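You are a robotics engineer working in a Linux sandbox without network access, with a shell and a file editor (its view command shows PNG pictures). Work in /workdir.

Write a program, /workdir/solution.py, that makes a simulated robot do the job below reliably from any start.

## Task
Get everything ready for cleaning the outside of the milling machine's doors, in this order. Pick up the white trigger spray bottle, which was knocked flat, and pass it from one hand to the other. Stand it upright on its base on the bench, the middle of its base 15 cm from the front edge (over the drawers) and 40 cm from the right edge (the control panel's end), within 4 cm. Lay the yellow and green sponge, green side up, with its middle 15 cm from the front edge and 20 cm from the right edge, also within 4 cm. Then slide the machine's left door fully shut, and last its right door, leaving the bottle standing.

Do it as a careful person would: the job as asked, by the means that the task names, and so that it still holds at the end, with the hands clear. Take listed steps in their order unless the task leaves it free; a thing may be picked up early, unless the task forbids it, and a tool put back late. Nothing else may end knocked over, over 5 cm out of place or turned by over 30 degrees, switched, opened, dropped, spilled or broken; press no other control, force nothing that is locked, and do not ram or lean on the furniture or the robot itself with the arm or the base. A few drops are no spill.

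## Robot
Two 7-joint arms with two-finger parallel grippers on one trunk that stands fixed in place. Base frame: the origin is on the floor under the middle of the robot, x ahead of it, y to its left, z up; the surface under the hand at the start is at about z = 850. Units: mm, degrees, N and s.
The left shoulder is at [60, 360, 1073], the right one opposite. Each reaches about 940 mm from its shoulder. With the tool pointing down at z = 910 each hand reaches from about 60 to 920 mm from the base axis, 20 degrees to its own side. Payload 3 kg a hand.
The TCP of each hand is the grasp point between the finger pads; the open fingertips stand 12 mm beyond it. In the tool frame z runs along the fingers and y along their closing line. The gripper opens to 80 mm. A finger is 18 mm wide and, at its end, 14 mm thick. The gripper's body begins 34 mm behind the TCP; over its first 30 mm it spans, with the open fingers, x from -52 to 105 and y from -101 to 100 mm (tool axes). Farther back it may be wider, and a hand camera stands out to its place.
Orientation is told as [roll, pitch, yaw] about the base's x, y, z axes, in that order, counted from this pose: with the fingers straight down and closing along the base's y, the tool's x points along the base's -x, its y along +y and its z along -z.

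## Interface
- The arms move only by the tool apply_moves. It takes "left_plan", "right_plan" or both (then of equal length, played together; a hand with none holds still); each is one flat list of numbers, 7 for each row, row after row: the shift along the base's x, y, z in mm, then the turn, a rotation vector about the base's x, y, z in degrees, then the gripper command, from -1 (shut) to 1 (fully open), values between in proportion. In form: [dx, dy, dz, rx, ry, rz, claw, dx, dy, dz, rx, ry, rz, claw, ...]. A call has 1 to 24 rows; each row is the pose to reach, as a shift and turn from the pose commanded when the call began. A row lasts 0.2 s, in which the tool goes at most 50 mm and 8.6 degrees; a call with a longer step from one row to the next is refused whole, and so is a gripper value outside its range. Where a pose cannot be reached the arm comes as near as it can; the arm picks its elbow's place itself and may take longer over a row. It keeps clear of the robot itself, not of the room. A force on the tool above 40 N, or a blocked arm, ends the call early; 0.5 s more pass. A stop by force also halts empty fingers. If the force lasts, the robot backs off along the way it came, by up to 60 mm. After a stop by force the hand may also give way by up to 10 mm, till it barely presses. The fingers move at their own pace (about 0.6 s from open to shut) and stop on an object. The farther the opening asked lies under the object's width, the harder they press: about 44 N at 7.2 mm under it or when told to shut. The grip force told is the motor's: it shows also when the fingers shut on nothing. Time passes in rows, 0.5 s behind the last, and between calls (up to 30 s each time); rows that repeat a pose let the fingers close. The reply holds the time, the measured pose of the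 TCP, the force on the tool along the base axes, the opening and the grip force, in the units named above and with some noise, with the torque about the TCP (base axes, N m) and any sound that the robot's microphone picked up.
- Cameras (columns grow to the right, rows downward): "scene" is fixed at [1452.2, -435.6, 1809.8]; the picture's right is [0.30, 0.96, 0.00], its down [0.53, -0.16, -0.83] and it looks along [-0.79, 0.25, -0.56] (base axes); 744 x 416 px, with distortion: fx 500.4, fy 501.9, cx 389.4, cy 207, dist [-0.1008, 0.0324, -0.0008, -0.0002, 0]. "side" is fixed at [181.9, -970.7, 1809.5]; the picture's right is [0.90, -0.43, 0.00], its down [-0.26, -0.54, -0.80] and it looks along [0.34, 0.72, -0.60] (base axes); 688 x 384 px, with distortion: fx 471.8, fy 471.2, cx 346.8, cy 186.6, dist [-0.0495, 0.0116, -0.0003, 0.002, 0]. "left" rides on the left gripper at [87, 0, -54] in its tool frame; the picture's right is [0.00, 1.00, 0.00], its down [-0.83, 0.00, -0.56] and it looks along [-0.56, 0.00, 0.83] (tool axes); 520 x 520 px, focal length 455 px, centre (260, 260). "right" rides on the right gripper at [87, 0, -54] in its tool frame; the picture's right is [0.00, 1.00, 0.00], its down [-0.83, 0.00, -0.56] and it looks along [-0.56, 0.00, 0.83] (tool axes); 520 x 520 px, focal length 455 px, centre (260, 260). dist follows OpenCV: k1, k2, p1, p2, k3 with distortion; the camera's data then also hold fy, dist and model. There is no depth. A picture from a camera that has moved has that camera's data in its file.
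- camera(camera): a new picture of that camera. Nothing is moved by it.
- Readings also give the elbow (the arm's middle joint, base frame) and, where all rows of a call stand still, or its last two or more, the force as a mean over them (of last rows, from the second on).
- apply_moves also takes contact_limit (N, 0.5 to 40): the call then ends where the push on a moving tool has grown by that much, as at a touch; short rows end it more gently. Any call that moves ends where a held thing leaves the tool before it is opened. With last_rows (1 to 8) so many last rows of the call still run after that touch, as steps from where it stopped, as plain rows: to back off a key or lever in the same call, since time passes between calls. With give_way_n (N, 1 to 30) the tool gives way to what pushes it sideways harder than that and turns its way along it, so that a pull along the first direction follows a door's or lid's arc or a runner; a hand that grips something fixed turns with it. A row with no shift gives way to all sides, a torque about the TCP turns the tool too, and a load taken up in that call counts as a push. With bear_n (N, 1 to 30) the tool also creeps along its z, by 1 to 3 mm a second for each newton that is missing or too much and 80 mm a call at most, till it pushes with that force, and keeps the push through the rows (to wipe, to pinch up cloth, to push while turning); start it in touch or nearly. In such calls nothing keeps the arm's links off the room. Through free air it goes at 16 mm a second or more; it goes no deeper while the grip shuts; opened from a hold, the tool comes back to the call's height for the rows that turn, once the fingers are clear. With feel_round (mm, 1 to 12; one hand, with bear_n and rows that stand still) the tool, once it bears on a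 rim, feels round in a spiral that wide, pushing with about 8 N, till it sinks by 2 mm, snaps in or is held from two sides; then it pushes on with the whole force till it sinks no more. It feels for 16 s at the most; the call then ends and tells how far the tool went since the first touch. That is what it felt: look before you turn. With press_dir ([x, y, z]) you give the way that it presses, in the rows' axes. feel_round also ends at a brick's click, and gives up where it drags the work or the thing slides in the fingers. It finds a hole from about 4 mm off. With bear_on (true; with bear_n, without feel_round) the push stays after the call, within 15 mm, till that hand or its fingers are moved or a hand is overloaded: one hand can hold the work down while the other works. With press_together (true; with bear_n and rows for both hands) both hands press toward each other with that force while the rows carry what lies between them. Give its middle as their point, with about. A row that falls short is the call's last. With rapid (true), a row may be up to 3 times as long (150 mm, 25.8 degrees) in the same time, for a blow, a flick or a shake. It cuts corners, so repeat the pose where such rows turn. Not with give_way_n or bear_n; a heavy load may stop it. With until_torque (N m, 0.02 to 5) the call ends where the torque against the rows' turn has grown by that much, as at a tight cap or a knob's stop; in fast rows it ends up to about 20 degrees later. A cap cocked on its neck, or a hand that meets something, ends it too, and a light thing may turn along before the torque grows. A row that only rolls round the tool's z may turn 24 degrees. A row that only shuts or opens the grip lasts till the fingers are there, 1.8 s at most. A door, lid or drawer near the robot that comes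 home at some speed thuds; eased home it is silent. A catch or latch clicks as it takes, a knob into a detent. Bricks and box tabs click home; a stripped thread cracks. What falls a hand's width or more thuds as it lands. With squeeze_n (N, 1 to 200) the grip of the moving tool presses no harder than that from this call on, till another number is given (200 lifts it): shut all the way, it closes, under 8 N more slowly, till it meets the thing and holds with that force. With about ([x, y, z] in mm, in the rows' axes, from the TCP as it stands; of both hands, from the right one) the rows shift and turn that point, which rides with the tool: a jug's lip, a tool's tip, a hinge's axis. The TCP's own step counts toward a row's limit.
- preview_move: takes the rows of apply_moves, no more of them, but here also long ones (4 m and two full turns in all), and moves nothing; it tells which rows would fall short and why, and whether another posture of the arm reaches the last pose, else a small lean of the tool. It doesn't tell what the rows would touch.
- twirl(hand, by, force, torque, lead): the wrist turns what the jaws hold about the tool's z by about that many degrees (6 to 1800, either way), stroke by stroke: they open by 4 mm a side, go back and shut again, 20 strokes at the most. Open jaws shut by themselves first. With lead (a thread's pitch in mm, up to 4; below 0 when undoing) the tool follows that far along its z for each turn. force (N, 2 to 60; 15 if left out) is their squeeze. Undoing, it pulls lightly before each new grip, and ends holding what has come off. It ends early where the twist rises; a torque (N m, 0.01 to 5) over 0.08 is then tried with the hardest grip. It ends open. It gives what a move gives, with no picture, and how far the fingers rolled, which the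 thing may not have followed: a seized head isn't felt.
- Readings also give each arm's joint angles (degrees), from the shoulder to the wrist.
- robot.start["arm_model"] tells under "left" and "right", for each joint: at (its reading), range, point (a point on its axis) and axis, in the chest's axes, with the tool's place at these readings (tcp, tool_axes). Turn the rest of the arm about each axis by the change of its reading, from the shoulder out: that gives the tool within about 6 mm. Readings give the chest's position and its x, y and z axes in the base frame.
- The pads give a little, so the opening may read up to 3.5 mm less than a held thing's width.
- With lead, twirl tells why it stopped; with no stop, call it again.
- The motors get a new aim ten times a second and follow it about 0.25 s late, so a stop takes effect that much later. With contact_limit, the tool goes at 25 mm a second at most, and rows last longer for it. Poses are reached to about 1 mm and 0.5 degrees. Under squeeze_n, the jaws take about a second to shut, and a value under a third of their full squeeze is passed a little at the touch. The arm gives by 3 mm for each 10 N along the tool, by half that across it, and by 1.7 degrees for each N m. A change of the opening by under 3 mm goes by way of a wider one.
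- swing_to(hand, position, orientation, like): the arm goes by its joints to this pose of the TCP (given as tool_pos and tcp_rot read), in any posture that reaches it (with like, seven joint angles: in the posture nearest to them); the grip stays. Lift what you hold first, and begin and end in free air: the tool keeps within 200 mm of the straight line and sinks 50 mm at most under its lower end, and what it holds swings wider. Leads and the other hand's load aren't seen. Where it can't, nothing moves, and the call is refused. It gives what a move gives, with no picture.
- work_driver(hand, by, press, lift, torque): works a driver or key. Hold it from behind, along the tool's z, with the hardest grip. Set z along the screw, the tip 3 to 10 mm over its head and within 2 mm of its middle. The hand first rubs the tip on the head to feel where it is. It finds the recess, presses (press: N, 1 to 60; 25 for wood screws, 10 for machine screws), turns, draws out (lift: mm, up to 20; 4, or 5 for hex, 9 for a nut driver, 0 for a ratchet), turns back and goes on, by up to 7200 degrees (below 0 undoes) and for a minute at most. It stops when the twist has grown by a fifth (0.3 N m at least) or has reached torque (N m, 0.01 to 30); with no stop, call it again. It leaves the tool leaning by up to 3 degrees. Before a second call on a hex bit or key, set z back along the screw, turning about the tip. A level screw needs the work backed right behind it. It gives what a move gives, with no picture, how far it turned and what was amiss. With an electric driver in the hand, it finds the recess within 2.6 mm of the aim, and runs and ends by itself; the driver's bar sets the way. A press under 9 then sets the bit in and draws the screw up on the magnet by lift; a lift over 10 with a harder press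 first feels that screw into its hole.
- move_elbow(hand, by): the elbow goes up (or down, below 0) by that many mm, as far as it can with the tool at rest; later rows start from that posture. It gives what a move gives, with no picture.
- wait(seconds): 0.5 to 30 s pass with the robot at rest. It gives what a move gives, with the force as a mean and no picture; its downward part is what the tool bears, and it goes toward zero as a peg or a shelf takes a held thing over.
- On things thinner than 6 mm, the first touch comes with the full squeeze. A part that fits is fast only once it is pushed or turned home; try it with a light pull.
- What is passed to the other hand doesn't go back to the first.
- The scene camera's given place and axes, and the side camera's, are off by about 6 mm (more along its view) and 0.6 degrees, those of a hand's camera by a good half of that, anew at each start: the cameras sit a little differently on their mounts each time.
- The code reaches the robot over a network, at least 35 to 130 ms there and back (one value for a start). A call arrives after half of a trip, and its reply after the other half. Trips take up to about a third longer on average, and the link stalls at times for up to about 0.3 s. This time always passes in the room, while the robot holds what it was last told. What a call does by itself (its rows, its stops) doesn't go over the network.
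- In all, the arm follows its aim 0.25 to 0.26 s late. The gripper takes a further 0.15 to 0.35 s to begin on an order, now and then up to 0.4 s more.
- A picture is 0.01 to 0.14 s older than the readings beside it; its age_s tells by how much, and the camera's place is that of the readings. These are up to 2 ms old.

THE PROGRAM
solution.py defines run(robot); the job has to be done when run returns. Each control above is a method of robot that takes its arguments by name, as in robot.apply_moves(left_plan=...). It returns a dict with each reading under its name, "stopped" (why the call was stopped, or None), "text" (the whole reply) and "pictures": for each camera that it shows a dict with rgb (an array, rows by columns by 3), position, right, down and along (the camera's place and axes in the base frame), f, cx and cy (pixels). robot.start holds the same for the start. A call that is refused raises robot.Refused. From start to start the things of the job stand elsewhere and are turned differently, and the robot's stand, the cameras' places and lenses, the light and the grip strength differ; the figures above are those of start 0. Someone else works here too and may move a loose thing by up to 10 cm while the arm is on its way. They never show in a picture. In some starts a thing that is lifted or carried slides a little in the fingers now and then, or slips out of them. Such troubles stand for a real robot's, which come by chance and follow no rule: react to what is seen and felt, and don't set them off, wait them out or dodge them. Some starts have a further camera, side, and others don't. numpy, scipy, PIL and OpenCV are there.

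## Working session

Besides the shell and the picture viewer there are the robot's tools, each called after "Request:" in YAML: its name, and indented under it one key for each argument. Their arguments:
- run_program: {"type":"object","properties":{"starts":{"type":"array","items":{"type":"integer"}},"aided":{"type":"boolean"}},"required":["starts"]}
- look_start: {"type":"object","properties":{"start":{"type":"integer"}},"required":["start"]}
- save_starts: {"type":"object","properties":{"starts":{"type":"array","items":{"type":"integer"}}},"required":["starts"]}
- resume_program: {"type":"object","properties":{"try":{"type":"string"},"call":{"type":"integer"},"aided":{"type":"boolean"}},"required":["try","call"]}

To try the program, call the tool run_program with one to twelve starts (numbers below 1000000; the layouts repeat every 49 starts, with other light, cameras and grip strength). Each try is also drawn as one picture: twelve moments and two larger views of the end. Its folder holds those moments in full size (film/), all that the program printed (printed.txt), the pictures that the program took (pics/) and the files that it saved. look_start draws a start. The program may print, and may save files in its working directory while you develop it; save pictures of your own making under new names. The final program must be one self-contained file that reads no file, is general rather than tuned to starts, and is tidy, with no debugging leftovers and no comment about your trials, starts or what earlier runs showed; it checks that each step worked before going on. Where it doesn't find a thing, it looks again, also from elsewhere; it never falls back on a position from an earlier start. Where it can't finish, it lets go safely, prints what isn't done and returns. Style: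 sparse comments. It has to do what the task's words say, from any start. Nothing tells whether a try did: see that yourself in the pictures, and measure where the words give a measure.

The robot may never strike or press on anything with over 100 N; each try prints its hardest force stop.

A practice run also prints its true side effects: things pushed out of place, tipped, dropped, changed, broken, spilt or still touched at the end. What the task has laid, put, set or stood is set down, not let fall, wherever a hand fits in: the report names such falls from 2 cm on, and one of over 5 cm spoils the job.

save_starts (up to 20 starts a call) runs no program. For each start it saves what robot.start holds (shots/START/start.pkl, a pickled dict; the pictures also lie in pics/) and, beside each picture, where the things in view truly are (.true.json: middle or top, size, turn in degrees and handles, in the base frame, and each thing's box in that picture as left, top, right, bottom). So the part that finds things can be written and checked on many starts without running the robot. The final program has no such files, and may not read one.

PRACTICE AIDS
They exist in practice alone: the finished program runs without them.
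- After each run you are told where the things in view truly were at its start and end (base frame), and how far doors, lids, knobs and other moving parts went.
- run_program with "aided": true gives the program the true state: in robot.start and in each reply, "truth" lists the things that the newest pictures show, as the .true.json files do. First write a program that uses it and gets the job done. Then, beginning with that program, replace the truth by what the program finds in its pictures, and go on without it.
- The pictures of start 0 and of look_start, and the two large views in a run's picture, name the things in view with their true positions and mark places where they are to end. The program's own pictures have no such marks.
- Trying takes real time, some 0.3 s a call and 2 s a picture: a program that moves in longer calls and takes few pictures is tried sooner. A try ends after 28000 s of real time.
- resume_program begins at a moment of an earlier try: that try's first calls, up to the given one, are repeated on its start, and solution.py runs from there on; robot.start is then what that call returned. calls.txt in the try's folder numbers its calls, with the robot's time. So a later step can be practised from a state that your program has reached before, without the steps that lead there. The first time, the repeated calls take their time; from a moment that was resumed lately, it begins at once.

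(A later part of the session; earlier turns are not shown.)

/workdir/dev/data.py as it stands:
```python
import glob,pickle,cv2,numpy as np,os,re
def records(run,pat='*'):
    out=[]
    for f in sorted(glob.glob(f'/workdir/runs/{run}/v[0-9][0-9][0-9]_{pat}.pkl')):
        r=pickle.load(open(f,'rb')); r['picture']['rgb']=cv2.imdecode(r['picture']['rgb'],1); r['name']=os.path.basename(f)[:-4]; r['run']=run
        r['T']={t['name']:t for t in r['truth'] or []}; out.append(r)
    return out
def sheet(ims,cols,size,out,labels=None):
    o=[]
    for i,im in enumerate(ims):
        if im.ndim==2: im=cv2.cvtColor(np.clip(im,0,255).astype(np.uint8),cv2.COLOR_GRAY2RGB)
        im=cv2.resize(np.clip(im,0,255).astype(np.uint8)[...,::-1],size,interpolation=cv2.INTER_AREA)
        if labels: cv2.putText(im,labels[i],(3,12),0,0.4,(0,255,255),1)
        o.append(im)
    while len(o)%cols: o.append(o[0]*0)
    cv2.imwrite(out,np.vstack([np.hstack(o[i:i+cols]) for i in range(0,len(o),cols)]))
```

```bash
cd /workdir; cat src/d_job.py
```

```text
# Places on the bench, from its front edge and its right edge.
BOTTLE_GOAL, SPONGE_GOAL = (150, 400), (150, 200)
PASSING_PLACE, SPONGE_WAITS = (150, 450), (175, 90)
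DOORS_MEET, HANDLE_INSET = (648, 480), 31

LOOKOUTS = [(x, y) for x in (420, 640) for y in (-420, -140, 140, 420)]
NECK, HEAD, CARRY = 192, 254, 40
REACH = 942

# The neck's height over the bench, the hand's pitch and its shift toward the base, as the bottle rises.
RAISING = [(78, 0, -3), (121, 15, 0), (156, 30, 10), (181, 45, 25), (205, 62, 40), (NECK + CARRY + 5, 80, 40)]


def stands(bottle):
    return bottle.axes[2, 2] > 0.9


def agree(a, b):
    return length(a[:3] - b[:3]) < 12 and abs(a[3] - b[3]) < 8


class Job:
    def __init__(self, robot):
        self.link = Link(robot)
        self.hands = self.left, self.right = Hand(self.link, "left"), Hand(self.link, "right")
        self.bench = self.bottle = self.sponge = self.receiver = None
        self.views = []

    def spot(self, from_front, from_right, height=0):
        return self.bench.origin + self.bench.axes @ (from_front, from_right, height)

    def facing(self, heading):
        return bearing(self.bench.axes[:, 0]) + heading

    def other(self, hand):
        return self.right if hand is self.left else self.left

    def travel(self, hand, p):
        return hand.travel(p, BOTTLE.cloud(self.bottle) if self.bottle else None)

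    def rest(self, hand):
        p, home = hand.here(), pose((400, 520 * hand.outward, BENCH_Z + 430), 25 * hand.outward, 0)
        if p[4] > 80:
            hand.glide(shifted(p, 100 * Z - 150 * level(p[3])) - (0, 0, 0, 0, 45))
        if length(p[:3] - home[:3]) > 30:
            self.travel(hand, home)

    def go(self, hand, p):
        self.rest(self.other(hand))
        return self.travel(hand, p)

    # Looking

    def look(self, hand, target, distance, heading, tilt):
        self.go(hand, viewpoint(target, distance, hand.within_turn(heading, target), tilt))
        return hand.picture()

    def circle(self, hand, point, stations):
        views = [self.look(hand, np.r_[point[:2], BENCH_Z], distance, -heading * hand.outward, tilt)
                 for distance, heading, tilt in stations]
        self.views += views
        return views

    def survey(self):
        first = {hand: hand.picture() for hand in self.hands}
        for hand in self.hands:
            views = [first[hand]]
            for point in ((610, 230 * hand.outward), (640, 60 * hand.outward)):
                views += self.circle(hand, point, [(430, -35, 22), (490, 10, 4), (400, 55, 28), (440, 110, 14)])
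                hand.mount[:], matches = calibrate(views)
                if matches > 100:
                    break
        for point in ((400, -420), (360, -540), (460, -320)):
            self.bench = find_bench(self.circle(self.right, point, [(470, 55, 20), (520, 0, 4), (470, -30, 22)]))
            if self.bench:
                return
        raise Failed("the bench's edges were not found")

    def inspect(self, shape, point, hand):
        if point[1] * hand.outward < -260:
            hand = self.other(hand)
        return shape.search(self.circle(hand, (np.clip(point[0], 330, 680), point[1]), [(540, 25, 26), (540, 85, 26)]))

    def find(self, shape, near, hand):
        """Looks for a thing where it should be, then all over the bench."""
        for point in [near[:2], *sorted(LOOKOUTS, key=lambda point: length(point - near[:2]))]:
            place = self.inspect(shape, point, hand)
            if place and length(shape.centre(place)[:2] - point) > 150:
                place = self.inspect(shape, shape.centre(place), hand)
            if place:
                return place
        raise Failed(f"the {shape.name} was not found")

    # The sponge

    def sponge_grasp(self, hand, shift=0, twist=0):
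        centre = self.sponge.origin + 26 * Z
        heading = hand.along(bearing(self.sponge.axes[:, 0]), centre)
        return pose(centre + shift * level(heading), heading + twist, 0)

    def hover_over_sponge(self, hand):
        hand.set_opening(80)
        for _ in range(3):
            grasp = self.sponge_grasp(hand)
            self.go(hand, backed(grasp, 88))
            self.views.append(hand.picture())
            seen = SPONGE.search(self.views[-1:])
            if seen is None:
                return False
            self.sponge = seen
            if agree(grasp, self.sponge_grasp(hand)):
                return True
        return False

    def roomiest_grip(self, hand, refused):
        """The shift and twist of the grasp that best keeps the hand off the sponge's neighbours."""
        clutter = np.vstack([find_clutter(self.views, self.sponge.origin), BOTTLE.cloud(self.bottle)])
        clutter = clutter[(abs((clutter - self.sponge.origin) @ self.sponge.axes) > (49, 34, 200)).any(1)]

        def cost(grip):
            grasp = self.sponge_grasp(hand, *grip)
            local = (clutter - grasp[:3]) @ axes(grasp)
            gaps = np.min([np.maximum(low - local, local - high).max(1) for low, high in HAND_BOXES], axis=0)
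            repeats = sum(length(np.subtract(grip, tried)) < 17 for tried in refused)
            return length(ramp(-gaps, -6, 0)) + length(np.divide(grip, (12, 8))) + 6 * repeats

        return min(product((0, -12, 12, -24, 24), (0, -10, 10, -20, 20)), key=cost)

    def take_sponge(self, hand, grip):
        grasp = self.sponge_grasp(hand, *grip)
        hand.glide(backed(grasp, 88))
        if hand.feel(grasp, 6) or hand.here()[2] < grasp[2] + 4:
            hand.grip(13)
        return hand.holds()

    def carry_sponge(self, hand, route, shift):
        start, heading = hand.here(), self.facing(-90 * hand.outward)
        stops = [pose(self.spot(*place, start[2] - BENCH_Z + CARRY) + shift * level(heading), heading, 0) for place in route]
        for p in [backed(start, CARRY), *stops]:
            if not (hand.holds() and hand.glide(p, step=30)):
                break
        if hand.holds():
            hand.lower(CARRY + 12, 3)
        self.sponge = Place(np.r_[hand.here()[:2], BENCH_Z], turn(Z, hand.heading))

    def move_sponge(self, goal, tolerance):
        refused = []
        for _ in range(8):
            self.sponge = self.find(SPONGE, self.sponge.origin if self.sponge else self.spot(240, 620), self.right)
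            if length(self.sponge.origin - self.spot(*goal)) < tolerance:
                return
            # A sponge that comes from the left is led round the front of the bench's other things.
            from_right = (self.sponge.origin - self.bench.origin) @ self.bench.axes[:, 1]
            hand, route = self.right, [(205, y) for y in (380, 200) if goal[1] < y < from_right - 60] + [goal]
            grasp = self.sponge_grasp(hand)
            if hand.rate([backed(grasp, 85), grasp]) < 8 and grasp[1] > 0:
                hand, route = self.left, [(200, 520)]
            if not self.hover_over_sponge(hand):
                continue
            grip = self.roomiest_grip(hand, refused)
            if self.take_sponge(hand, grip):
                self.carry_sponge(hand, route, grip[0])
                refused = []
            else:
                refused.append(grip)
            hand.withdraw(80, 70)
        raise Failed("the sponge could not be put in its place")

    # The bottle

    def upright(self, hand, base, grip):
        """The pose that holds the upright bottle by its neck from the side or by its head from above."""
        if grip == NECK:
            return pose(base + NECK * Z, self.facing(-90 * hand.outward), 90)
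        return pose(base + HEAD * Z, self.facing(0), 0)

    def bottle_grasp(self, hand):
        origin, (nozzle, _, axis) = self.bottle.origin, self.bottle.axes.T
        if stands(self.bottle):
            return pose(origin + HEAD * Z, hand.along(bearing(nozzle), origin), 0)
        neck = origin + NECK * axis - 2 * nozzle
        return pose(neck, hand.within_turn(bearing(axis), neck), 0)

    def lifting(self, grasp, end, swing):
        """The path that raises the bottle, after swinging a lying one round its base, and carries it."""
        if stands(self.bottle):
            return [backed(grasp, CARRY), end]
        base = np.r_[grasp[:2], BENCH_Z] - NECK * level(grasp[3])

        def stage(swing, height, pitch, shift):
            return pose(base + (NECK - shift) * level(grasp[3] + swing) + height * Z, grasp[3] + swing, pitch)

        arc = np.linspace(0, swing, abs(swing) // 30 + 1)
        path = [stage(0, *RAISING[0]), *(stage(a, *RAISING[1]) for a in arc), *(stage(swing, *s) for s in RAISING[2:])]
        turned = pose(path[-1][:3] + 0.15 * (end - path[-1])[:3], (path[-1][3] + end[3]) / 2, 88)
        return path + ([end] if self.receiver else [turned, backed(end, 120) + (0, 0, 0, 0, 8), end])

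    def plan_lift(self):
        """The hand, the pose where its carry ends and the swing that leave the arm most room."""
        destination = self.spot(*(BOTTLE_GOAL if self.receiver else PASSING_PLACE), CARRY)
        grip, swings = (HEAD, [0]) if stands(self.bottle) else (NECK, sorted(range(-180, 181, 30), key=abs))
        best, most = None, 8
        for swing, hand in product(swings, [self.receiver] if self.receiver else self.hands):
            grasp, end = self.bottle_grasp(hand), self.upright(hand, destination, grip)
            foot = self.bottle.origin + (grip == NECK) * 150 * level(grasp[3] + swing)
            if (foot - self.bench.origin) @ self.bench.axes[:, 0] < -10:
                continue
            leaving = shifted(backed(end, 110), -CARRY * Z)
            room = hand.rate([backed(grasp, 95), grasp, *self.lifting(grasp, end, swing), leaving])
            if room > most:
                best, most = (hand, end, swing), room
            if most > 15:
                break
        if best is None:
            raise Failed("the bottle lies where the arm can't raise it")
        return best

    def take_bottle(self, hand):
        hand.set_opening(52 if stands(self.bottle) else 48)
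        for _ in range(3):
            grasp = self.bottle_grasp(hand)
            self.go(hand, backed(grasp, 95))
            views = [hand.picture()]
            self.bottle = BOTTLE.refine(self.bottle, views)
            if not (stands(self.bottle) or BOTTLE.fits(self.bottle, views)):
                return False
            if agree(grasp, self.bottle_grasp(hand)):
                if hand.feel(self.bottle_grasp(hand), 8):
                    hand.grip(200)
                return hand.holds()
        return False

    def hanging(self, hand, grip):
        """Where the bottle is if it hangs upright from the hand."""
        p = hand.here()
        return Place(p[:3] - grip * Z, turn(Z, p[3] + 90 * (grip == NECK)))

    def pass_bottle(self, giver, grip):
        taker, second = self.other(giver), NECK + HEAD - grip
        self.link.call("wait", seconds=0.6)
        grasp = self.upright(taker, self.bottle.origin, second)
        taker.set_opening(52 if second == HEAD else 48)
        self.travel(taker, backed(grasp, 85))
        views = [taker.picture()]
        fits = [BOTTLE.refine(Place(self.bottle.origin, turn(Z, angle) @ self.bottle.axes), views) for angle in (0, 180)]
        seen = max(fits, key=lambda place: BOTTLE.score(place, views))
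        if second == HEAD and length(seen.origin - self.bottle.origin) < 30:
            grasp = self.upright(taker, seen.origin, second)
        if giver.holds() and taker.glide(backed(grasp, 70)) and taker.feel(grasp, 6):
            taker.grip(200)
        if not taker.holds():
            taker.withdraw(52)
            self.rest(taker)
            return False
        self.receiver = taker
        giver.withdraw(42 if grip == NECK else 52)
        return True

    def move_bottle(self):
        hand, end, swing = self.plan_lift()
        grip = HEAD if stands(self.bottle) else NECK
        if self.take_bottle(hand):
            path = self.lifting(hand.here(), end, swing)
            carried = all(hand.glide(p, step=18, swing=5) and hand.holds() for p in path)
            self.bottle = self.hanging(hand, grip)
            if carried and not self.receiver and self.pass_bottle(hand, grip):
                hand, grip = self.receiver, NECK + HEAD - grip
                if hand.holds():
                    hand.glide(self.upright(hand, self.spot(*BOTTLE_GOAL, CARRY), grip), step=15)
            if hand.holds():
                hand.lower(CARRY + 18, 4)
            self.bottle = self.hanging(hand, grip)
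        hand.withdraw(60 if grip == HEAD else 48)

    def stand_bottle(self):
        for _ in range(8):
            if self.receiver and stands(self.bottle) and length(self.bottle.origin - self.spot(*BOTTLE_GOAL)) < 25:
                return
            self.move_bottle()
            self.find_bottle()
        raise Failed("the bottle could not be stood in its place")

    def find_bottle(self):
        near = BOTTLE.centre(self.bottle) if self.bottle else self.spot(190, 840)
        self.bottle = self.find(BOTTLE, near, self.receiver or self.left)

    # The doors

    def locate_handle(self, hand):
        self.rest(self.other(hand))
        hand.set_opening(80)
        for aside in (385, 230, 80):
            target = self.spot(DOORS_MEET[0], DOORS_MEET[1] + aside * hand.outward, 320)
            points = np.array([self.spot(DOORS_MEET[0] + x, DOORS_MEET[1] + y * hand.outward)[:2]
                               for x in range(-60, 61, 2) for y in range(max(aside - 110, 10), aside + 110, 2)])
            ahead = hand.azimuth(target) / 2
            bar = find_handle([self.look(hand, target, 360, ahead + h, 81) for h in (-22, 22, 0)], points)
            if bar is not None:
                return bar
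        raise Failed(f"the {hand.side} door's handle was not found")

    def at_handle(self, hand, bar, short=0):
        """The pose with the bar between the fingers: high where the arm has reach to spare."""
        toward = bar - hand.arm.shoulder[:2]
        far = min(length(toward) - 5, REACH) - short
        height = np.interp(far + short, (885, REACH), (330, 250))
        pitch = np.interp(far, (700, 800, 905, REACH), (55, 73, 73, 68.5))
        return pose((*hand.arm.shoulder[:2] + far * toward / length(toward), BENCH_Z + height), bearing(toward), pitch)

    def slide_door(self, hand, bar):
        """Leads the handle between loose fingers until the door stops, and tells whether it is shut."""
        way = -hand.outward * self.bench.axes[:2, 1]
        track = (self.spot(*DOORS_MEET)[:2] - bar) @ way - HANDLE_INSET
        hand.set_opening(66)
        self.travel(hand, self.at_handle(hand, bar, 110))
        self.link.heard, travel, stalls = "", 0, 0
        if hand.feel(self.at_handle(hand, bar), 8):
            hand.set_opening(34)
            while travel < track + 40 and stalls < 2 and "click" not in self.link.heard:
                before, step = hand.here(), 5 if travel + 25 < track - 8 else 1.7
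                moved = hand.glide(self.at_handle(hand, bar + (travel + 25) * way), step=step, contact_limit=24)
                gain = (hand.here() - before)[:2] @ way
                travel += 25 if moved else max(gain, 0)
                stalls = stalls + 1 if gain < 4 else 0
            hand.set_opening(48)
            hand.glide(shifted(hand.here(), np.r_[-6 * way, 0]))
        hand.glide(shifted(hand.here(), 40 * Z - 110 * level(hand.heading)) - (0, 0, 0, 0, 12), step=15)
        home = bar + track * way
        seen = find_handle([hand.picture()], home + np.arange(-30, 31)[:, None] * way)
        stopped = "click" in self.link.heard or stalls == 2
        return stopped and seen is not None and (home - seen) @ way < 12

    def shut_door(self, hand):
        for _ in range(3):
            if self.slide_door(hand, self.locate_handle(hand)):
                return
        raise Failed(f"the {hand.side} door did not shut")

    # The whole job

    def clear_the_way(self):
        """Parks the sponge beyond its place, since the arm can't fetch it past the standing bottle."""
        self.survey()
        self.find_bottle()
        self.move_sponge(SPONGE_WAITS, 45)

    def check_bench(self):
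        self.find_bottle()
        self.stand_bottle()
        self.move_sponge(SPONGE_GOAL, 30)

    def finish(self):
        for hand in self.hands:
            if hand.holds():
                hand.lower(hand.here()[2] - BENCH_Z, 4)
                hand.withdraw(min(hand.read("width") + 22, 80))
        for hand in self.hands:
            self.rest(hand)


def run(robot):
    job = Job(robot)
    steps = [("move the sponge out of the way", job.clear_the_way),
             ("pass the bottle and stand it up", job.stand_bottle),
             ("lay the sponge", lambda: job.move_sponge(SPONGE_GOAL, 18)),
             ("shut the left door", lambda: job.shut_door(job.left)),
             ("shut the right door", lambda: job.shut_door(job.right)),
             ("check the bottle and the sponge", job.check_bench)]
    try:
        while steps:
            steps[0][1]()
            steps.pop(0)
    except (Failed, robot.Refused) as reason:
        print(f"Stopped: {reason}. Not done: {'; '.join(name for name, _ in steps)}.")
    job.finish()
```

```bash
cd /workdir; cat src/b_vision.py
```

```text
Place = namedtuple("Place", "origin axes")


def ramp(values, low, high):
    return np.clip((values - low) / (high - low), 0, 1).astype(np.float32)


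def fill(canvas, pixels, value):
    hull = cv2.convexHull(np.round(np.clip(pixels, -9000, 9000) * 16).astype(np.int32))
    cv2.fillConvexPoly(canvas, hull, value, cv2.LINE_8, 4)


class View:
    """A hand camera's picture. `mount` corrects the camera's given place and axes."""

    def __init__(self, picture, tcp, tool, width, mount):
        self.rgb, self.mount = np.asarray(picture["rgb"], np.uint8), mount
        self.given = np.array(picture["position"]), np.column_stack([picture[k] for k in ("right", "down", "along")])
        self.lens = np.array([[picture["f"], 0, picture["cx"] - 0.5], [0, picture["f"], picture["cy"] - 0.5], [0, 0, 1]])
        self.free = np.ones(self.rgb.shape[:2], np.uint8)
        for side in (-1, 1):
            finger = np.array(list(product((-13, 13), side * (width / 2 + np.array([-6, 45])), (-22, 14))))
            fill(self.free, self.project(tcp + finger @ tool.T), 0)

    def camera(self, mount=None):
        mount = self.mount if mount is None else mount
        position, frame = self.given
        return position + frame @ mount[:3], frame @ Rotation.from_rotvec(mount[3:], degrees=True).as_matrix()

    def project(self, points):
        position, frame = self.camera()
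        local = (points - position) @ (frame @ self.lens.T)
        return local[..., :2] / np.maximum(local[..., 2:], 1)

    def rays(self, pixels, mount=None):
        rays = np.c_[pixels, np.ones(len(pixels))] @ np.linalg.inv(self.lens).T @ self.camera(mount)[1].T
        return rays / length(rays)[:, None]

    def flatten(self, image, corner, cell, shape):
        """The image as it falls on a level plane: rows run along x and columns along y."""
        position, frame = self.camera()
        warp = self.lens @ frame.T @ np.column_stack([cell * Y, cell * X, corner - position])
        return cv2.warpPerspective(image, warp, shape[::-1], flags=cv2.INTER_LINEAR | cv2.WARP_INVERSE_MAP)

    @cached_property
    def features(self):
        grey = cv2.createCLAHE(2.0, (4, 4)).apply(cv2.cvtColor(self.rgb, cv2.COLOR_RGB2GRAY))
        found, descriptors = cv2.SIFT_create(1500, contrastThreshold=0.015, enable_precise_upscale=True).detectAndCompute(grey, self.free)
        return np.array([k.pt for k in found]), descriptors

    @cached_property
    def colours(self):
        """How surely each pixel has each colour, judged against the picture's usual grey."""
        red, green, blue = cv2.split(np.log(cv2.GaussianBlur(self.rgb.astype(np.float32), (0, 0), 0.9) + 8))
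        warm, cold, light = (v - np.median(v[self.free > 0]) for v in (red - green, blue - green, green))
        lit = ramp(light, -1.4, -1.0)
        shades = {"teal": lit * ramp(-warm, 0.2, 0.45) * ramp(-abs(cold / warm.clip(None, -0.1)), -0.55, -0.35),
                  "green": lit * ramp(-warm, 0.1, 0.3) * ramp(cold / warm.clip(None, -0.1), 0.35, 0.55),
                  "yellow": lit * ramp(-cold, 0.3, 0.6) * ramp(warm, -0.25, -0.1),
                  "white": ramp(light, 0.08, 0.3) * ramp(-np.hypot(warm, cold), -0.35, -0.22)}
        label = np.maximum.reduce([shades[name] for name in ("white", "teal", "yellow")])
        shades["label"] = cv2.morphologyEx(label, cv2.MORPH_CLOSE, np.ones((7, 7)))
        shades["not green"] = 1 - shades["green"]
        rough = cv2.blur(np.hypot(*np.gradient(light)), (5, 5))
        bare = ramp(light, -0.9, -0.6) * ramp(-np.hypot(warm, cold), -0.3, -0.18) * ramp(-rough, -0.04, -0.022)
        shades["clear"] = np.maximum.reduce([bare, shades["green"], shades["yellow"]])
        return shades

    @cached_property
    def votes(self):
        return {name: cv2.resize((shade - 0.5) * self.free, None, fx=0.5, fy=0.5, interpolation=cv2.INTER_AREA)
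                for name, shade in self.colours.items()}


def calibrate(views):
    """The camera's mounting error that makes the rays to matched features meet, and their number."""
    def misses(mount, pairs):
        result = []
        for a, b, in_a, in_b in pairs:
            base = b.camera(mount)[0] - a.camera(mount)[0]
            ray_a, ray_b = a.rays(in_a, mount), b.rays(in_b, mount)
            spread = np.hypot(length(np.cross(base, ray_a)), length(np.cross(base, ray_b)))
            result.append(a.lens[0, 0] * np.cross(ray_a, ray_b) @ base / spread)
        return result

    pairs = []
    for a, b in combinations([v for v in views if len(v.features[0]) > 1], 2):
        matches = cv2.BFMatcher().knnMatch(a.features[1], b.features[1], k=2)
        index = np.array([(m.queryIdx, m.trainIdx) for m, other in matches if m.distance < 0.8 * other.distance])
        if len(index) and length(a.given[0] - b.given[0]) > 40:
            pairs.append((a, b, a.features[0][index[:, 0]], b.features[0][index[:, 1]]))
    mount, spread, count = np.zeros(6), np.array([4, 4, 4, 0.4, 0.4, 0.4]), 0
    for gate, scale in ((15, 2.0), (3, 0.7), (1.5, 0.4)):
        kept = [(a, b, in_a[abs(e) < gate], in_b[abs(e) < gate]) for (a, b, in_a, in_b), e in zip(pairs, misses(mount, pairs))]
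        mount = least_squares(lambda m: np.concatenate([*misses(m, kept), 0.4 * m / spread]), mount,
                              loss="soft_l1", f_scale=scale, x_scale=spread).x
        count = sum(len(pair[2]) for pair in kept)
    return mount, count


def find_bench(views):
    """The bench's front right corner, from the straight edges on which the views agree at its height."""
    corner, cell, shape = np.array([60, -860, BENCH_Z]), 2.0, (330, 450)
    edges, seen = np.zeros((2, *shape)), np.zeros(shape)
    for view in views:
        flat = view.flatten(np.log(cv2.GaussianBlur(view.rgb.astype(np.float32), (0, 0), 0.7) + 10), corner, cell, shape)
        valid = cv2.erode(view.flatten(view.free, corner, cell, shape), np.ones((15, 15))) > 0
        seen += valid
        for edge, across in zip(edges, np.array([(0, 1), (1, 0)])) if valid.any() else ():
            slope = length(cv2.Sobel(cv2.blur(flat, 15 - 14 * across), -1, *across))
            ridge = ramp((slope - cv2.blur(slope, 1 + 10 * across)) / np.median(slope[valid]), 0.7, 3)
            edge += valid * cv2.dilate(ridge, np.ones(1 + 2 * across[::-1]))
    edges = (edges / np.maximum(seen, 1) * (seen > 1)) ** 2
    points = corner + cell * np.dstack([*np.indices(shape), np.zeros(shape)])

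    def lines(edge, direction, offsets):
        counts = np.histogram(points[edge > 0] @ direction, np.append(offsets, offsets[-1] + cell) - cell / 2, weights=edge[edge > 0])[0]
        return np.convolve(counts, np.array([1, 2, 1]) * cell / 4, "same")

    sides, fronts, yaws = np.arange(-840, -250, cell), np.arange(80, 520, cell), np.arange(-15, 15.1, 0.25)
    side_lines = np.array([lines(edges[1], level(yaw + 90), sides) for yaw in yaws])
    best = np.unravel_index(side_lines.argmax(), side_lines.shape)
    yaw, side = yaws[best[0]], sides[best[1]]
    inward = points @ level(yaw + 90) - side
    parts = [lines(edges[0] * (abs(inward - middle) < 40), level(yaw), fronts) for middle in (45, 125, 205)]
    front_lines = np.min(parts, axis=0) + np.mean(parts, axis=0)
    if side_lines.max() < 180 or front_lines.max() < 60:
        return None
    inmost = fronts[front_lines > 0.75 * front_lines.max()].max()
    front = fronts[np.argmax(front_lines * (fronts > inmost - 8))]
    return Place(front * level(yaw) + side * level(yaw + 90) + BENCH_Z * Z, turn(Z, yaw))


def handle_scores(view, points):
    """How much a view shows an upright bar at each point: busy with reflections, before a dark stile."""
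    position, frame = view.camera()
    ahead, distances = bearing(frame[:, 2]), length(points - position[:2])
    turns, heights = np.arange(-30, 30, 0.125), BENCH_Z + np.arange(200, 400)
    ring = position[:2] + np.median(distances) * np.array([level(ahead + t)[:2] for t in turns])
    pixels = view.project(np.dstack(np.broadcast_arrays(*ring.T, heights[:, None]))).astype(np.float32)
    image = np.log(cv2.GaussianBlur(view.rgb.astype(np.float32), (0, 0), 0.8) + 25)
    strip = cv2.remap(image, pixels, None, cv2.INTER_LINEAR, borderMode=cv2.BORDER_REPLICATE)
    valid = cv2.remap(view.free, pixels, None, cv2.INTER_NEAREST)
    slope = np.gradient(cv2.blur(strip, (1, 5)), axis=1)
    busy = (ramp(length(slope - cv2.blur(slope, (1, 41))), 0.008, 0.03) * valid).sum(0) / np.maximum(valid.sum(0), 80)
    light = np.median(strip[..., 1], axis=0)
    dark = ramp(np.percentile(light, 60) - light, 0.2, 0.6)
    toward = wrap(bearing((points - position[:2]).T) - ahead)

    def mean(profile, low, high):
        offsets = np.linspace(low, high, 8)[:, None]
        return np.interp(toward + np.degrees(offsets / distances), turns, profile, 0, 0).mean(0)

    bar = np.minimum(mean(busy, -13, 0), mean(busy, 0, 13)) - 0.5 * mean(dark, -8, 8)
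    sides = [mean(dark, 15 * s, 23 * s) - mean(busy, 16 * s, 24 * s) for s in (-1, 1)]
    return bar + 0.3 * np.maximum(*sides) + 0.15 * np.minimum(*sides)


def find_handle(views, points):
    scores = np.array([handle_scores(view, points) for view in views])
    total = scores.mean(0) + scores.min(0)
    return points[total > total.max() - 0.05].mean(0) if total.max() > 1.15 else None


def find_clutter(views, around):
    """The points over the bench round a place through which no view sees the bare bench or the sponge."""
    points = np.r_[around[:2], BENCH_Z] + np.mgrid[-150:151:5, -150:151:5, 14:100:6].reshape(3, -1).T
    clear, seen = np.zeros(len(points)), np.zeros(len(points))
    for view in views:
        column, row = np.round(view.project(points)).astype(int).T
        inside = (np.minimum(row, column) >= 0) & (row < view.free.shape[0]) & (column < view.free.shape[1])
        seen[inside] += view.free[row[inside], column[inside]]
        clear[inside] += (view.free * view.colours["clear"])[row[inside], column[inside]]
    return points[(seen > 1) & (clear < 0.7)]


def rings(*sections, square=2.0):
    """Points round level sections, each given as (half length, half width, height)."""
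    angles = np.linspace(0, 2 * np.pi, 20, endpoint=False)
    outline = np.c_[np.cos(angles), np.sin(angles)]
    outline = np.sign(outline) * abs(outline) ** (2 / square)
    return np.vstack([np.c_[outline * (a, b), np.full(len(angles), height)] for a, b, height in sections])


def slab(half_width, *outline):
    return np.array([(x, y, z) for x, z in outline for y in (-half_width, half_width)], float)


class Shape:
    """A thing as convex pieces of one colour each, fitted to pictures by drawing it into them."""

    WEIGHTS = {"teal": 4.0, "white": 1.0, "label": 0.7, "green": 1.0, "yellow": 0.5, "not green": 1.0}
    NEEDS = {"teal": 0.55, "white": 0.5, "label": 0.45, "green": 0.8, "yellow": 0.45, "not green": 0.75}

    def __init__(self, name, pieces, middle, rests, marks):
        self.name, self.pieces, self.rests, self.marks = name, pieces, rests, marks
        self.middle = np.array(middle, float)
        self.colours = sorted({colour for colour, _ in pieces})
        self.points = np.vstack([points for _, points in pieces])
        self.ends = np.cumsum([len(points) for _, points in pieces])[:-1]
        self.centres = np.array([points.mean(0) for _, points in pieces])

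    def centre(self, place):
        return place.origin + place.axes @ self.middle

    def cloud(self, place):
        skins = [np.linspace(points[:-20], points[20:], 4) if len(points) > 20 else points for _, points in self.pieces]
        return place.origin + np.vstack([skin.reshape(-1, 3) for skin in skins])[::2] @ place.axes.T

    def draw(self, place, view):
        canvas = np.zeros(view.votes["white"].shape, np.uint8)
        pixels = np.split(view.project(place.origin + self.points @ place.axes.T) / 2 - 0.25, self.ends)
        depths = length(place.origin + self.centres @ place.axes.T - view.given[0])
        for i in np.argsort(-depths):
            fill(canvas, pixels[i], 1 + self.colours.index(self.pieces[i][0]))
        return canvas

    def tally(self, place, view):
        """For each colour, the votes under the drawn thing and the area drawn, in square mm."""
        canvas = self.draw(place, view)
        masks = [cv2.compare(canvas, i + 1, cv2.CMP_EQ) for i in range(len(self.colours))]
        areas = np.array([cv2.countNonZero(mask) for mask in masks])
        means = np.array([cv2.mean(view.votes[colour], mask)[0] for colour, mask in zip(self.colours, masks)])
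        return np.array([means * areas, areas]) * (2 * length(self.centre(place) - view.given[0]) / view.lens[0, 0]) ** 2

    def score(self, place, views):
        return sum(self.tally(place, view)[0] @ [self.WEIGHTS[c] for c in self.colours] for view in views)

    def fits(self, place, views):
        """Whether enough of the drawn thing has the right colour, for each of its colours."""
        votes, areas = sum(self.tally(place, view) for view in views)
        return areas.sum() > 1500 and all(0.5 + votes / np.maximum(areas, 1) > [self.NEEDS[c] for c in self.colours])

    def refine(self, place, views):
        """Shifts and turns the thing on its level until it suits the pictures best."""
        def moved(x):
            frame = turn(Z, x[2] / 2) @ place.axes
            return Place(self.centre(place) + (x[0], x[1], 0) - frame @ self.middle, frame)

        x = np.zeros(3)
        for size in (14, 4):
            options = {"initial_simplex": x + np.vstack([0 * x, size * np.eye(3)]), "xatol": 0.2, "fatol": 1e9, "maxfev": 180}
            x = minimize(lambda x: -self.score(moved(x), views), x, method="Nelder-Mead", options=options).x
        return moved(x)

    def search(self, views):
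        """Tries the thing in each way it can rest, at every patch of its marking colour."""
        guesses = []
        for view, (colour, mark) in product(views, self.marks):
            _, _, stats, spots = cv2.connectedComponentsWithStats((view.colours[colour] * view.free > 0.5).astype(np.uint8))
            largest = [i for i in np.argsort(-stats[:, 4]) if i and stats[i, 4] > 60][:6]
            for ray, (rest, height), yaw in product(view.rays(spots[largest]), self.rests, range(0, 360, 20)):
                frame = turn(Z, yaw) @ rest
                drop = BENCH_Z + height + (frame @ mark)[2] - view.camera()[0][2]
                if ray[2] < -0.3 and drop < 0:
                    place = Place(view.camera()[0] + ray * drop / ray[2] - frame @ mark, frame)
                    guesses.append((self.score(place, views), place))
        best = []
        for _, place in sorted(guesses, key=lambda guess: -guess[0]):
            if all(length(self.centre(place) - self.centre(other)) > 40 or np.trace(place.axes.T @ other.axes) < 2.3 for other in best):
                best.append(place)
            if len(best) == 5:
                break
        places = [self.refine(place, views) for place in best]
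        return max((p for p in places if self.fits(p, views)), key=lambda p: self.score(p, views), default=None)


# The bottle's frame: the middle of its base, x toward the nozzle, z up its axis.
BOTTLE = Shape(
    "bottle",
    [("label", rings((48, 22, 0), (53, 24, 7), (53, 24, 92), square=2.6)),
     ("white", rings((53, 24, 92), (46, 22, 120), (11, 11, 185), square=2.3)),
     ("white", rings((13, 13, 185), (13, 13, 207))),
     ("teal", rings((15, 15, 207), (15, 15, 226.5))),
     ("teal", rings((10.5, 10.5, 226.5), (10.5, 10.5, 236))),
     ("white", slab(10, (-22, 236), (14, 238), (43.5, 249), (43.5, 268), (-22, 266))),
     ("white", slab(10, (-22, 236), (-37, 233), (-32, 258), (-22, 266))),
     ("teal", slab(5.5, (43.5, 250.5), (56, 250.5), (56, 265), (43.5, 265))),
     ("teal", slab(5, (31.5, 245), (37, 247), (45, 224), (38, 224))),
     ("teal", slab(5, (38, 224), (45, 224), (43, 202), (39, 202)))],
    middle=(0, 0, 170), rests=[(turn(X, 90), 27), (turn(X, -90), 27), (np.eye(3), 0)],
    marks=[("teal", (0, 0, 220)), ("teal", (50, 0, 258))])

SPONGE = Shape(
    "sponge",
    [("not green", rings((70, 55, -5), (60, 45, 20), square=8)),
     ("yellow", rings((45, 30, 0), (45, 30, 25), square=8)),
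     ("green", rings((45, 30, 26), (45, 30, 32), square=8))],
    middle=(0, 0, 16), rests=[(np.eye(3), 0)], marks=[("green", (0, 0, 31))])
```

```bash
cd /workdir; cat dev/lg.sh dev/odd.sh dev/st.sh dev/dec.sh dev/log.py dev/stage.py dev/b.sh; ls runs | tail -20; dev/lg.sh 017_start10 take_bottle 0 400 220 | head -30
```

```text
#!/bin/bash
# usage: lg.sh run pattern first last
grep -v " camer \| picture<" runs/$1/log.txt | grep -E "$2" | sed -n "${3:-1},${4:-15}p" | sed 's/apply //; s/glide<//; s/; the commanded.*//; s/stopped in row//; s/the force on the tool changed.*/TOUCH/; s/out of reach, approached as far as the arm can//; s/, /,/g' | cut -c1-${5:-200}
#!/bin/bash
# unusual events of runs
for r in runs/$1_start*; do echo "== $r $(cat $r/printed.txt | tr '\n' ' ' | cut -c1-200) grips: $(grep roomiest $r/log.txt | awk '{print $4"/"$5}' | tr '\n' ' ') plans: $(grep plan_lift $r/log.txt | awk '{print $4"/"$5}' | tr '\n' ' ')"
grep -E "^#.*(None|False)|left the tool|passed its limit|blocked|thud|short" $r/log.txt | grep -v "slide_door<.*short" | sed -E 's/q \[[^]]*\]//; s/apply //; s/glide<//; s/, /,/g; s/stopped in row//' | cut -c1-190 | head -${2:-5}; done
#!/bin/bash
for r in runs/$1_start*; do r=${r#runs/}; echo "== $r"; dev/dec.sh $r 4000 | sed 's/.*staged/staged/' | cut -c1-${2:-420}; grep -E "left the tool|passed its limit|thud|at its end" runs/$r/log.txt | sed -E 's/q \[[^]]*\]//; s/apply //; s/glide<//; s/, /,/g; s/stopped in row//; s/S \[[^]]*\]//; s/353.0//g' | cut -c1-160 | head -3; done
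#!/bin/bash
# decisions of a run on one line
grep "^#" runs/$1/log.txt | sed -E 's/^# //; s/ [0-9]s$//; s/search //; s/, /,/g; s/,850\]/]/; s/calibrate \[[^]]*\]/cal/; s/take_/t_/; s/find_//; s/roomiest_//' | tr '\n' ';' | cut -c1-${2:-1500}; echo


# ---- practice overlay: logging
import pickle, sys, traceback, time
_log = open("log.txt", "w")
_n = [0]
def _truth(state, name):
    for t in state.get("truth") or []:
        if t["name"] == name: return t
_I = lambda v: [int(round(x)) for x in v]
def note(*a):
    print(*a, file=_log); _log.flush()
_call = Link.call
def _logged(self, name, **kw):
    st = _call(self, name, **kw); _n[0] += 1
    f = sys._getframe(1); names = []
    while f and len(names) < 5:
        if f.f_code.co_name not in ("send", "<genexpr>", "<listcomp>", "<dictcomp>", "_pic", "w", "go") and f.f_code.co_name not in names: names.append(f.f_code.co_name)
        f = f.f_back
    side = kw.get("hand") or kw.get("camera") or ("left" if "left_plan" in kw else "right")
    b, s = _truth(st, "spray bottle"), _truth(st, "sponge")
    d = [_truth(st, x + " sliding door") for x in ("left", "right")]
    note(_n[0], st["time_s"], name[:5], "<".join(names[:4]), side[0], _I(st[side + "_tool_pos"]), "F", _I(st[side + "_wrist_force"]), "w", st[side + "_width"], int(st[side + "_grip_force"]),
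         "q", _I(st[side + "_joint angles"]), *(("B", _I(b["centre"]), b["yaw"], b.get("tilt")) if b else ()), *(("S", _I(s["centre"])) if s else ()), *[x["now"] for x in d if x],
         (st["stopped"] or "")[:110], *[l[:110] for l in st["text"].splitlines() if "heard" in l or "short" in l])
    return st
Link.call = _logged
_picture = Hand.picture
def _pic(self):
    v = _picture(self); st = self.link.state
    who = sys._getframe(1)
    while who.f_code.co_name in ("look", "<listcomp>", "<dictcomp>", "circle", "inspect", "find", "w"): who = who.f_back
    p = dict(st["pictures"][self.side]); p["rgb"] = cv2.imencode(".png", p["rgb"])[1]
    pickle.dump(dict(picture=p, tcp=self.read("tool_pos"), tool=self.tool(), width=self.read("width"), truth=st.get("truth"), mount=self.mount.copy()),
                open(f"v{_n[0]:03d}_{self.side}_{who.f_code.co_name}.pkl", "wb"))
    return v
Hand.picture = _pic
def _fmt(r):
    if isinstance(r, Place): return f"{_I(r.origin)} x{bearing(r.axes[:,0]):.0f} " + ("up" if r.axes[2,2] > .9 else f"z{bearing(r.axes[:,2]):.0f}")
    if isinstance(r, tuple): return " ".join(map(_fmt, r))
    if isinstance(r, Hand): return r.side
    if isinstance(r, np.ndarray): return str(r.round(1).tolist())
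    return str(r)
def _wrap(owner, name):
    f = owner[name] if isinstance(owner, dict) else getattr(owner, name)
    def w(*a, **k):
        t = time.process_time(); r = f(*a, **k); note("#", _n[0], name, *[x.name for x in a if isinstance(x, Shape)], _fmt(r), f"{time.process_time()-t:.0f}s"); return r
    owner.__setitem__(name, w) if isinstance(owner, dict) else setattr(owner, name, w)
for _k in ("calibrate", "find_bench", "find_handle"): _wrap(globals(), _k)
for _k in ("roomiest_grip", "take_sponge", "plan_lift", "take_bottle", "pass_bottle", "slide_door"): _wrap(Job, _k)
_wrap(Shape, "search")
_fits = Shape.fits
def _f2(self, place, views):
    r = _fits(self, place, views); v, a = sum(self.tally(place, x) for x in views)
    note("%", _n[0], self.name, r, _fmt(place), _I(100 * (0.5 + v / np.maximum(a, 1))), int(self.score(place, views))); return r
Shape.fits = _f2


# ---- practice overlay: leaves the bottle in an awkward state first
_CASES = {592: ("stand", -40, (150, 520), False), 449: ("lie", -290, (150, 450), False), 481: ("lie", -40, (130, 420), True),
          464: ("stand", -25, (130, 480), True), 520: ("lie", -270, (150, 420), True), 532: ("lie", -90, (150, 460), True),
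          429: ("lie", -230, (170, 420), True)}
_move = Job.move_bottle
def _staged(self):
    kind, angle, place, passed = _CASES[int(_truth(self.link.robot.start, "sponge")["centre"][0])]
    hand = self.left
    self.take_bottle(hand); g = hand.here(); base = self.spot(*place)
    if not all(hand.glide(p, step=18, swing=5) and hand.holds() for p in self.lifting(g, self.upright(hand, base + 40 * Z, NECK), 0)):
        hand.withdraw(48); return
    Job.move_bottle = _move
    if kind == "stand":
        hand.glide(hand.here() + (0, 0, 0, angle, 0)); hand.lower(60, 4); self.bottle = self.hanging(hand, NECK)
    else:
        at = lambda h, e: pose(base + 192 * np.cos(np.radians(e)) * level(h) + (192 * np.sin(np.radians(e)) + 27 * np.cos(np.radians(e))) * Z, h, e)
        hand.lower(60, 4)
        for p in [at(-90, e) for e in (80, 65, 50, 35, 25)] + [at(h, 25) - (0, 0, 0, 0, 20) for h in np.linspace(-90, angle, 8)] + [at(angle, 2)]: hand.glide(p, step=18, swing=5)
        self.bottle = Place(base + 27 * Z, np.c_[level(angle - 90), -Z, level(angle)])
    hand.withdraw(48)
    self.receiver = self.right if passed else None
    note("# staged", kind, angle, passed)
Job.move_bottle = _staged
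Job.shut_door = lambda self, hand: None
Job.check_bench = lambda self: None
_ms = Job.move_sponge
Job.move_sponge = lambda self, goal, tol: _ms(self, goal, tol) if goal == SPONGE_WAITS else None
#!/bin/bash
cd /workdir; cat src/[a-d]_*.py "$@" > solution.py && python3 -c "import ast;ast.parse(open('solution.py').read())"
014_start9
015_start102
015_start103
015_start104
015_start105
015_start106
015_start108
015_start113
015_start125
016_start10
016_start4
016_start5
016_start6
016_start7
016_start8
017_start10
017_start4
017_start5
017_start6
017_start8sed: -e expression #1, char 6: invalid usage of line address 0
```

```bash
cd /workdir; dev/lg.sh 017_start10 "take_bottle|plan_lift" 12 40 260; dev/lg.sh 017_start8 "pass_bottle" 1 16 240
```

```text
129 206.2 swing travel<take_bottle<move_bottle<stand_bottle r [439,128,1250] F [0,0,-1] w 47.9 0 q [52,13,0,76,0,92,-14] B [421,74,879] 157.0 91 S [400,-408,866] 353.0 353.0 
130 208.2 travel<take_bottle<move_bottle r [441,126,971] F [0,-1,1] w 47.9 0 q [50,18,2,110,0,52,-14] B [421,74,879] 157.0 91 S [400,-408,866] 353.0 353.0 
133 212.0 feel<take_bottle<move_bottle r [441,129,918] F [0,0,0] w 47.9 0 q [53,23,-1,111,0,46,-14] B [421,74,879] 157.0 91 S [400,-408,866] 353.0 353.0 
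134 213.7 feel<take_bottle<move_bottle r [441,132,901] F [0,0,-1] w 47.9 0 q [52,25,0,111,0,44,-14] B [422,75,879] 156.0 91 S [400,-408,866] 353.0 353.0  4 (right hand): TOUCH
# 134 take_bottle False 0s
# 148 plan_lift right [376.0,-48.0,1082.0,90.0,90.0] 0 0s
149 238.3 travel<rest<take_bottle l [401,519,1280] F [0,0,1] w 48.1 0 q [-17,-31,-6,118,-3,93,3] B [422,75,879] 156.0 91 S [400,-408,866] 353.0 353.0 
150 242.7 travel<take_bottle<move_bottle r [440,128,970] F [0,-1,-1] w 47.9 0 q [17,23,39,109,-17,54,-3] B [422,75,879] 156.0 91 S [400,-408,866] 353.0 353.0 
153 246.4 feel<take_bottle<move_bottle r [444,131,918] F [1,0,-1] w 47.9 0 q [19,28,36,110,-21,49,-1] B [422,75,879] 156.0 91 S [400,-408,866] 353.0 353.0 
154 248.7 feel<take_bottle<move_bottle r [442,131,884] F [0,0,0] w 47.9 0 q [21,31,34,111,-24,45,2] B [422,75,879] 156.0 91 S [400,-408,866] 353.0 353.0  5 (right hand): TOUCH
# 154 take_bottle False 0s
# 166 plan_lift right [376.0,-48.0,1082.0,90.0,90.0] 0 0s
167 271.9 travel<rest<take_bottle l [400,521,1280] F [-1,0,0] w 48.1 0 q [-17,-31,-6,118,-3,93,3] B [422,75,879] 156.0 91 S [400,-408,866] 353.0 353.0 
168 276.2 travel<take_bottle<move_bottle r [445,128,972] F [0,0,0] w 47.9 0 q [16,23,39,108,-18,55,-3] B [422,75,879] 156.0 91 S [400,-408,866] 353.0 353.0 
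171 280.0 feel<take_bottle<move_bottle r [441,128,917] F [0,-1,0] w 47.9 0 q [19,28,36,110,-21,48,0] B [422,75,879] 156.0 91 S [400,-408,866] 353.0 353.0 
172 282.3 feel<take_bottle<move_bottle r [442,132,884] F [1,0,1] w 47.9 0 q [20,31,34,110,-24,46,2] B [422,75,879] 157.0 91 S [400,-408,866] 353.0 353.0  5 (right hand): TOUCH
# 172 take_bottle False 0s
# 184 plan_lift right [376.0,-48.0,1082.0,90.0,90.0] 0 0s
185 305.4 travel<rest<take_bottle l [400,520,1280] F [0,0,0] w 48.1 0 q [-17,-31,-6,118,-3,93,3] B [422,75,879] 157.0 91 S [400,-408,866] 353.0 353.0 
186 309.6 travel<take_bottle<move_bottle r [438,127,973] F [-1,0,-1] w 47.9 0 q [17,22,39,110,-17,54,-3] B [422,75,879] 157.0 91 S [400,-408,866] 353.0 353.0 
189 313.4 feel<take_bottle<move_bottle r [443,131,918] F [0,1,0] w 47.9 0 q [19,28,36,110,-21,49,-1] B [422,75,879] 157.0 91 S [400,-408,866] 353.0 353.0 
190 315.7 feel<take_bottle<move_bottle r [442,130,884] F [0,0,1] w 47.9 0 q [21,31,33,110,-24,46,2] B [423,75,879] 156.0 91 S [400,-408,866] 353.0 353.0  5 (right hand): TOUCH
# 190 take_bottle False 0s
# 202 plan_lift right [376.0,-48.0,1082.0,90.0,90.0] 0 0s
203 338.7 travel<rest<take_bottle l [399,518,1282] F [-1,0,0] w 48.1 0 q [-17,-31,-6,118,-3,94,3] B [423,75,879] 156.0 91 S [400,-408,866] 353.0 353.0 
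204 342.9 travel<take_bottle<move_bottle r [440,129,968] F [-1,0,0] w 48.1 0 q [17,23,38,109,-17,54,-3] B [423,75,879] 156.0 91 S [400,-408,866] 353.0 353.0 
207 346.6 feel<take_bottle<move_bottle r [444,131,920] F [0,-1,0] w 48.1 0 q [20,28,35,110,-21,49,-1] B [423,75,879] 156.0 91 S [400,-408,866] 353.0 353.0 
208 348.4 feel<take_bottle<move_bottle r [444,130,901] F [0,1,0] w 48.1 0 q [20,30,34,110,-22,47,0] B [424,76,879] 156.0 91 S [400,-408,866] 353.0 353.0  4 (right hand): TOUCH
# 208 take_bottle False 0s
128 196.9 wait pass_bottle<move_bottle<stand_bottle<run r [401,-519,1280] F [0,0,0] w 79.9 0 q [-32,-31,5,118,2,93,-3] B [371,-96,1026] 0.0 0 S [402,-457,866] 353.0 353.0 
129 199.1 set_opening<pass_bottle<move_bottle<stand_bottle r [401,-519,1280] F [0,0,1] w 48.1 0 q [-32,-31,5,118,2,93,-3] B [371,-96,1026] 0.0 0 S [402,-457,866] 353.0 353.0 
130 199.9 travel<pass_bottle<move_bottle r [401,-519,1280] F [-1,1,0] w 48.1 0 q [-32,-31,5,118,2,93,-3] B [371,-96,1026] 0.0 0 S [402,-457,866] 353.0 353.0 
131 203.2 swing travel<pass_bottle<move_bottle<stand_bottle r [374,-182,1250] F [0,0,0] w 48.1 0 q [39,-53,-33,157,71,65,-109] B [371,-96,1026] 0.0 0 S [402,-457,866] 353.0 353.0 
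132 204.5 travel<pass_bottle<move_bottle r [374,-182,1081] F [0,0,-1] w 48.1 0 q [46,-35,-50,164,73,69,-137] B [371,-96,1026] 0.0 0 S [402,-457,866] 353.0 353.0 
135 206.4 pass_bottle<move_bottle<stand_bottle r [373,-166,1084] F [0,1,0] w 48.1 0 q [48,-36,-48,165,76,67,-137] B [371,-96,1026] 0.0 0 S [402,-457,866] 353.0 353.0 
136 208.1 feel<pass_bottle<move_bottle r [371,-136,1084] F [0,0,-1] w 48.1 0 q [52,-35,-46,164,82,64,-140] B [371,-96,1026] 0.0 0 S [402,-457,866] 353.0 353.0 
137 210.1 feel<pass_bottle<move_bottle r [371,-113,1082] F [-1,-1,0] w 48.1 0 q [56,-32,-45,163,88,64,-142] B [371,-93,1025] 0.0 1 S [402,-457,866] 353.0 353.0  4 (right hand): TOUCH
138 211.8 set_opening<withdraw<pass_bottle<move_bottle r [372,-113,1082] F [-1,-1,0] w 51.9 0 q [56,-32,-45,163,88,64,-142] B [371,-93,1025] 0.0 1 S [402,-457,866] 353.0 353.0 
139 213.5 withdraw<pass_bottle<move_bottle r [371,-222,1081] F [0,0,1] w 51.9 0 q [40,-36,-54,164,65,74,-135] B [371,-93,1026] 0.0 1 S [402,-457,866] 353.0 353.0 
140 215.5 rest<pass_bottle<move_bottle r [374,-373,1183] F [0,-1,0] w 51.9 0 q [15,-46,-33,143,22,85,-101] B [371,-93,1026] 0.0 1 S [402,-457,866] 353.0 353.0 
141 220.1 travel<rest<pass_bottle r [400,-521,1281] F [0,0,-1] w 51.9 0 q [-31,-31,4,118,2,93,-3] B [371,-93,1026] 0.0 1 S [402,-457,866] 353.0 353.0 
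# 141 pass_bottle False 0s
161 260.2 wait pass_bottle<move_bottle<stand_bottle<run r [400,-521,1281] F [-1,0,0] w 51.9 0 q [-31,-31,4,118,2,93,-3] B [373,-98,1025] -179.0 0 S [402,-457,866] 353.0 353.0 
162 262.1 set_opening<pass_bottle<move_bottle<stand_bottle r [401,-521,1281] F [0,1,0] w 48.3 0 q [-31,-31,4,118,2,93,-3] B [373,-98,1025] -179.0 0 S [402,-457,866] 353.0 353.0 
163 262.9 travel<pass_bottle<move_bottle r [400,-521,1281] F [0,0,0] w 48.3 0 q [-31,-31,4,118,2,93,-3] B [373,-98,1025] -179.0 0 S [402,-457,866] 353.0 353.0 
```

```bash
cd /workdir; ls runs/017_start10 | head -80; cat dev/vis.py | head -60; python3 - <<'E'
import json,glob
f=glob.glob('shots/10/pics/*scene*.true.json')
print(f)
if f:
    d=json.load(open(f[0]))
    for t in (d if isinstance(d,list) else d.get('things',d)): print(t)
E
```

```text
calls.txt
film
film.png
log.txt
pics
printed.txt
solution.py
v002_left_survey.pkl
v004_right_survey.pkl
v008_left_survey.pkl
v013_left_survey.pkl
v016_left_survey.pkl
v019_left_survey.pkl
v024_right_survey.pkl
v029_right_survey.pkl
v032_right_survey.pkl
v035_right_survey.pkl
v038_right_survey.pkl
v041_right_survey.pkl
v046_right_survey.pkl
v050_left_find_bottle.pkl
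v055_left_find_bottle.pkl
v058_right_move_sponge.pkl
v061_right_move_sponge.pkl
v064_right_hover_over_sponge.pkl
v078_right_move_sponge.pkl
v081_right_move_sponge.pkl
v086_left_take_bottle.pkl
v120_left_find_bottle.pkl
v125_left_find_bottle.pkl
v132_right_take_bottle.pkl
v143_left_find_bottle.pkl
v148_left_find_bottle.pkl
v152_right_take_bottle.pkl
v161_left_find_bottle.pkl
v166_left_find_bottle.pkl
v170_right_take_bottle.pkl
v179_left_find_bottle.pkl
v184_left_find_bottle.pkl
v188_right_take_bottle.pkl
v197_left_find_bottle.pkl
v202_left_find_bottle.pkl
v206_right_take_bottle.pkl
v215_left_find_bottle.pkl
v220_left_find_bottle.pkl
v224_right_take_bottle.pkl
v233_left_find_bottle.pkl
v238_left_find_bottle.pkl
v242_right_take_bottle.pkl
v251_left_find_bottle.pkl
v256_left_find_bottle.pkl
import sys,time; sys.path.insert(0,'/workdir/dev')
from data import *
exec(open('/workdir/src/a_core.py').read()); exec(open('/workdir/src/b_vision.py').read())
np.set_printoptions(precision=2,suppress=True,linewidth=170)
def view(r,mount):
    v=View(r['picture'],r['tcp'],r['tool'],r['width'],mount); v.r=r; return v
def true_bottle(t):
    a=level(t['yaw']-90) if t['tilt']>45 else Z; u=level(t['yaw']+180)
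    return Place(np.array(t['centre'])-135*a-2*u+Z*(t['tilt']>45),np.c_[u,np.cross(a,u),a])
def true_sponge(t):
    c=np.array(t['corners']); e=c[1]-c[0]
    if length(e[:2])<75: e=c[2]-c[1]
    return Place(np.r_[t['centre'][:2],BENCH_Z],turn(Z,bearing(e)))
def overlay(shape,place,v):
    c=cv2.resize(shape.draw(place,v),None,fx=2,fy=2,interpolation=cv2.INTER_NEAREST); im=v.rgb.copy()
    e=(c!=np.roll(c,1,0))|(c!=np.roll(c,1,1)); im[e]=(255,0,0); return im
def shades(v):
    c=v.colours; return 255*(c['white'][...,None]*(1,1,1)+c['teal'][...,None]*(0,.7,1)+c['green'][...,None]*(0,.8,0)+c['yellow'][...,None]*(1,.7,0))
def calibrated(run):
    out={}
    for side in('left','right'):
        R=records(run,side+'_*'); m=np.zeros(6); V=[view(r,m) for r in R]
        m[:]=calibrate([v for v in V if re.search('survey|handle',v.r['name'])]+[v for v in V if '__s' in v.r['name']][:1])[0]; out[side]=V
    return out
def named(V,pat): return [v for v in V if re.search(pat,v.r['name'])]
RUNS=['010_start11']+['012_start%d'%i for i in(2,21,29,38,48)]
['shots/10/pics/000_scene.true.json']
{'name': 'spray bottle', 'centre': [413.0, 361.0, 877.0], 'size': [111.0, 58.0, 270.0], 'yaw': -51.0, 'tilt': 91, 'foot_top_z': [845.0, 910.0], 'box': [514, 283, 577, 384]}
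{'name': 'loading bench', 'top': [535.0, 125.0, 850.0], 'size': [1200.0, 580.0], 'yaw': -90.0}
{'name': 'sponge', 'centre': [449.0, 185.0, 866.0], 'corners': [[484.0, 226.0, 853.0], [424.0, 233.0, 867.0], [414.0, 144.0, 879.0], [474.0, 137.0, 853.0]], 'top_z': 882.0, 'box': [483, 264, 518, 303]}
{'name': 'left sliding door', 'centre': [969.0, 541.0, 1372.0], 'handles': [[878.0, 363.0, 1160.0]], 'moves': 'slides', 'axis': [0.0, 1.0, 0.0], 'now': 353.0, 'shut_open': [0.0, 353.0], 'box': [357, 419, 414, 437]}
{'name': 'right sliding door', 'centre': [969.0, -577.0, 1372.0], 'handles': [[878.0, -404.0, 1160.0]], 'moves': 'slides', 'axis': [0.0, -1.0, 0.0], 'now': 353.0, 'shut_open': [0.0, 353.0], 'box': [81, -23, 275, 220]}
```

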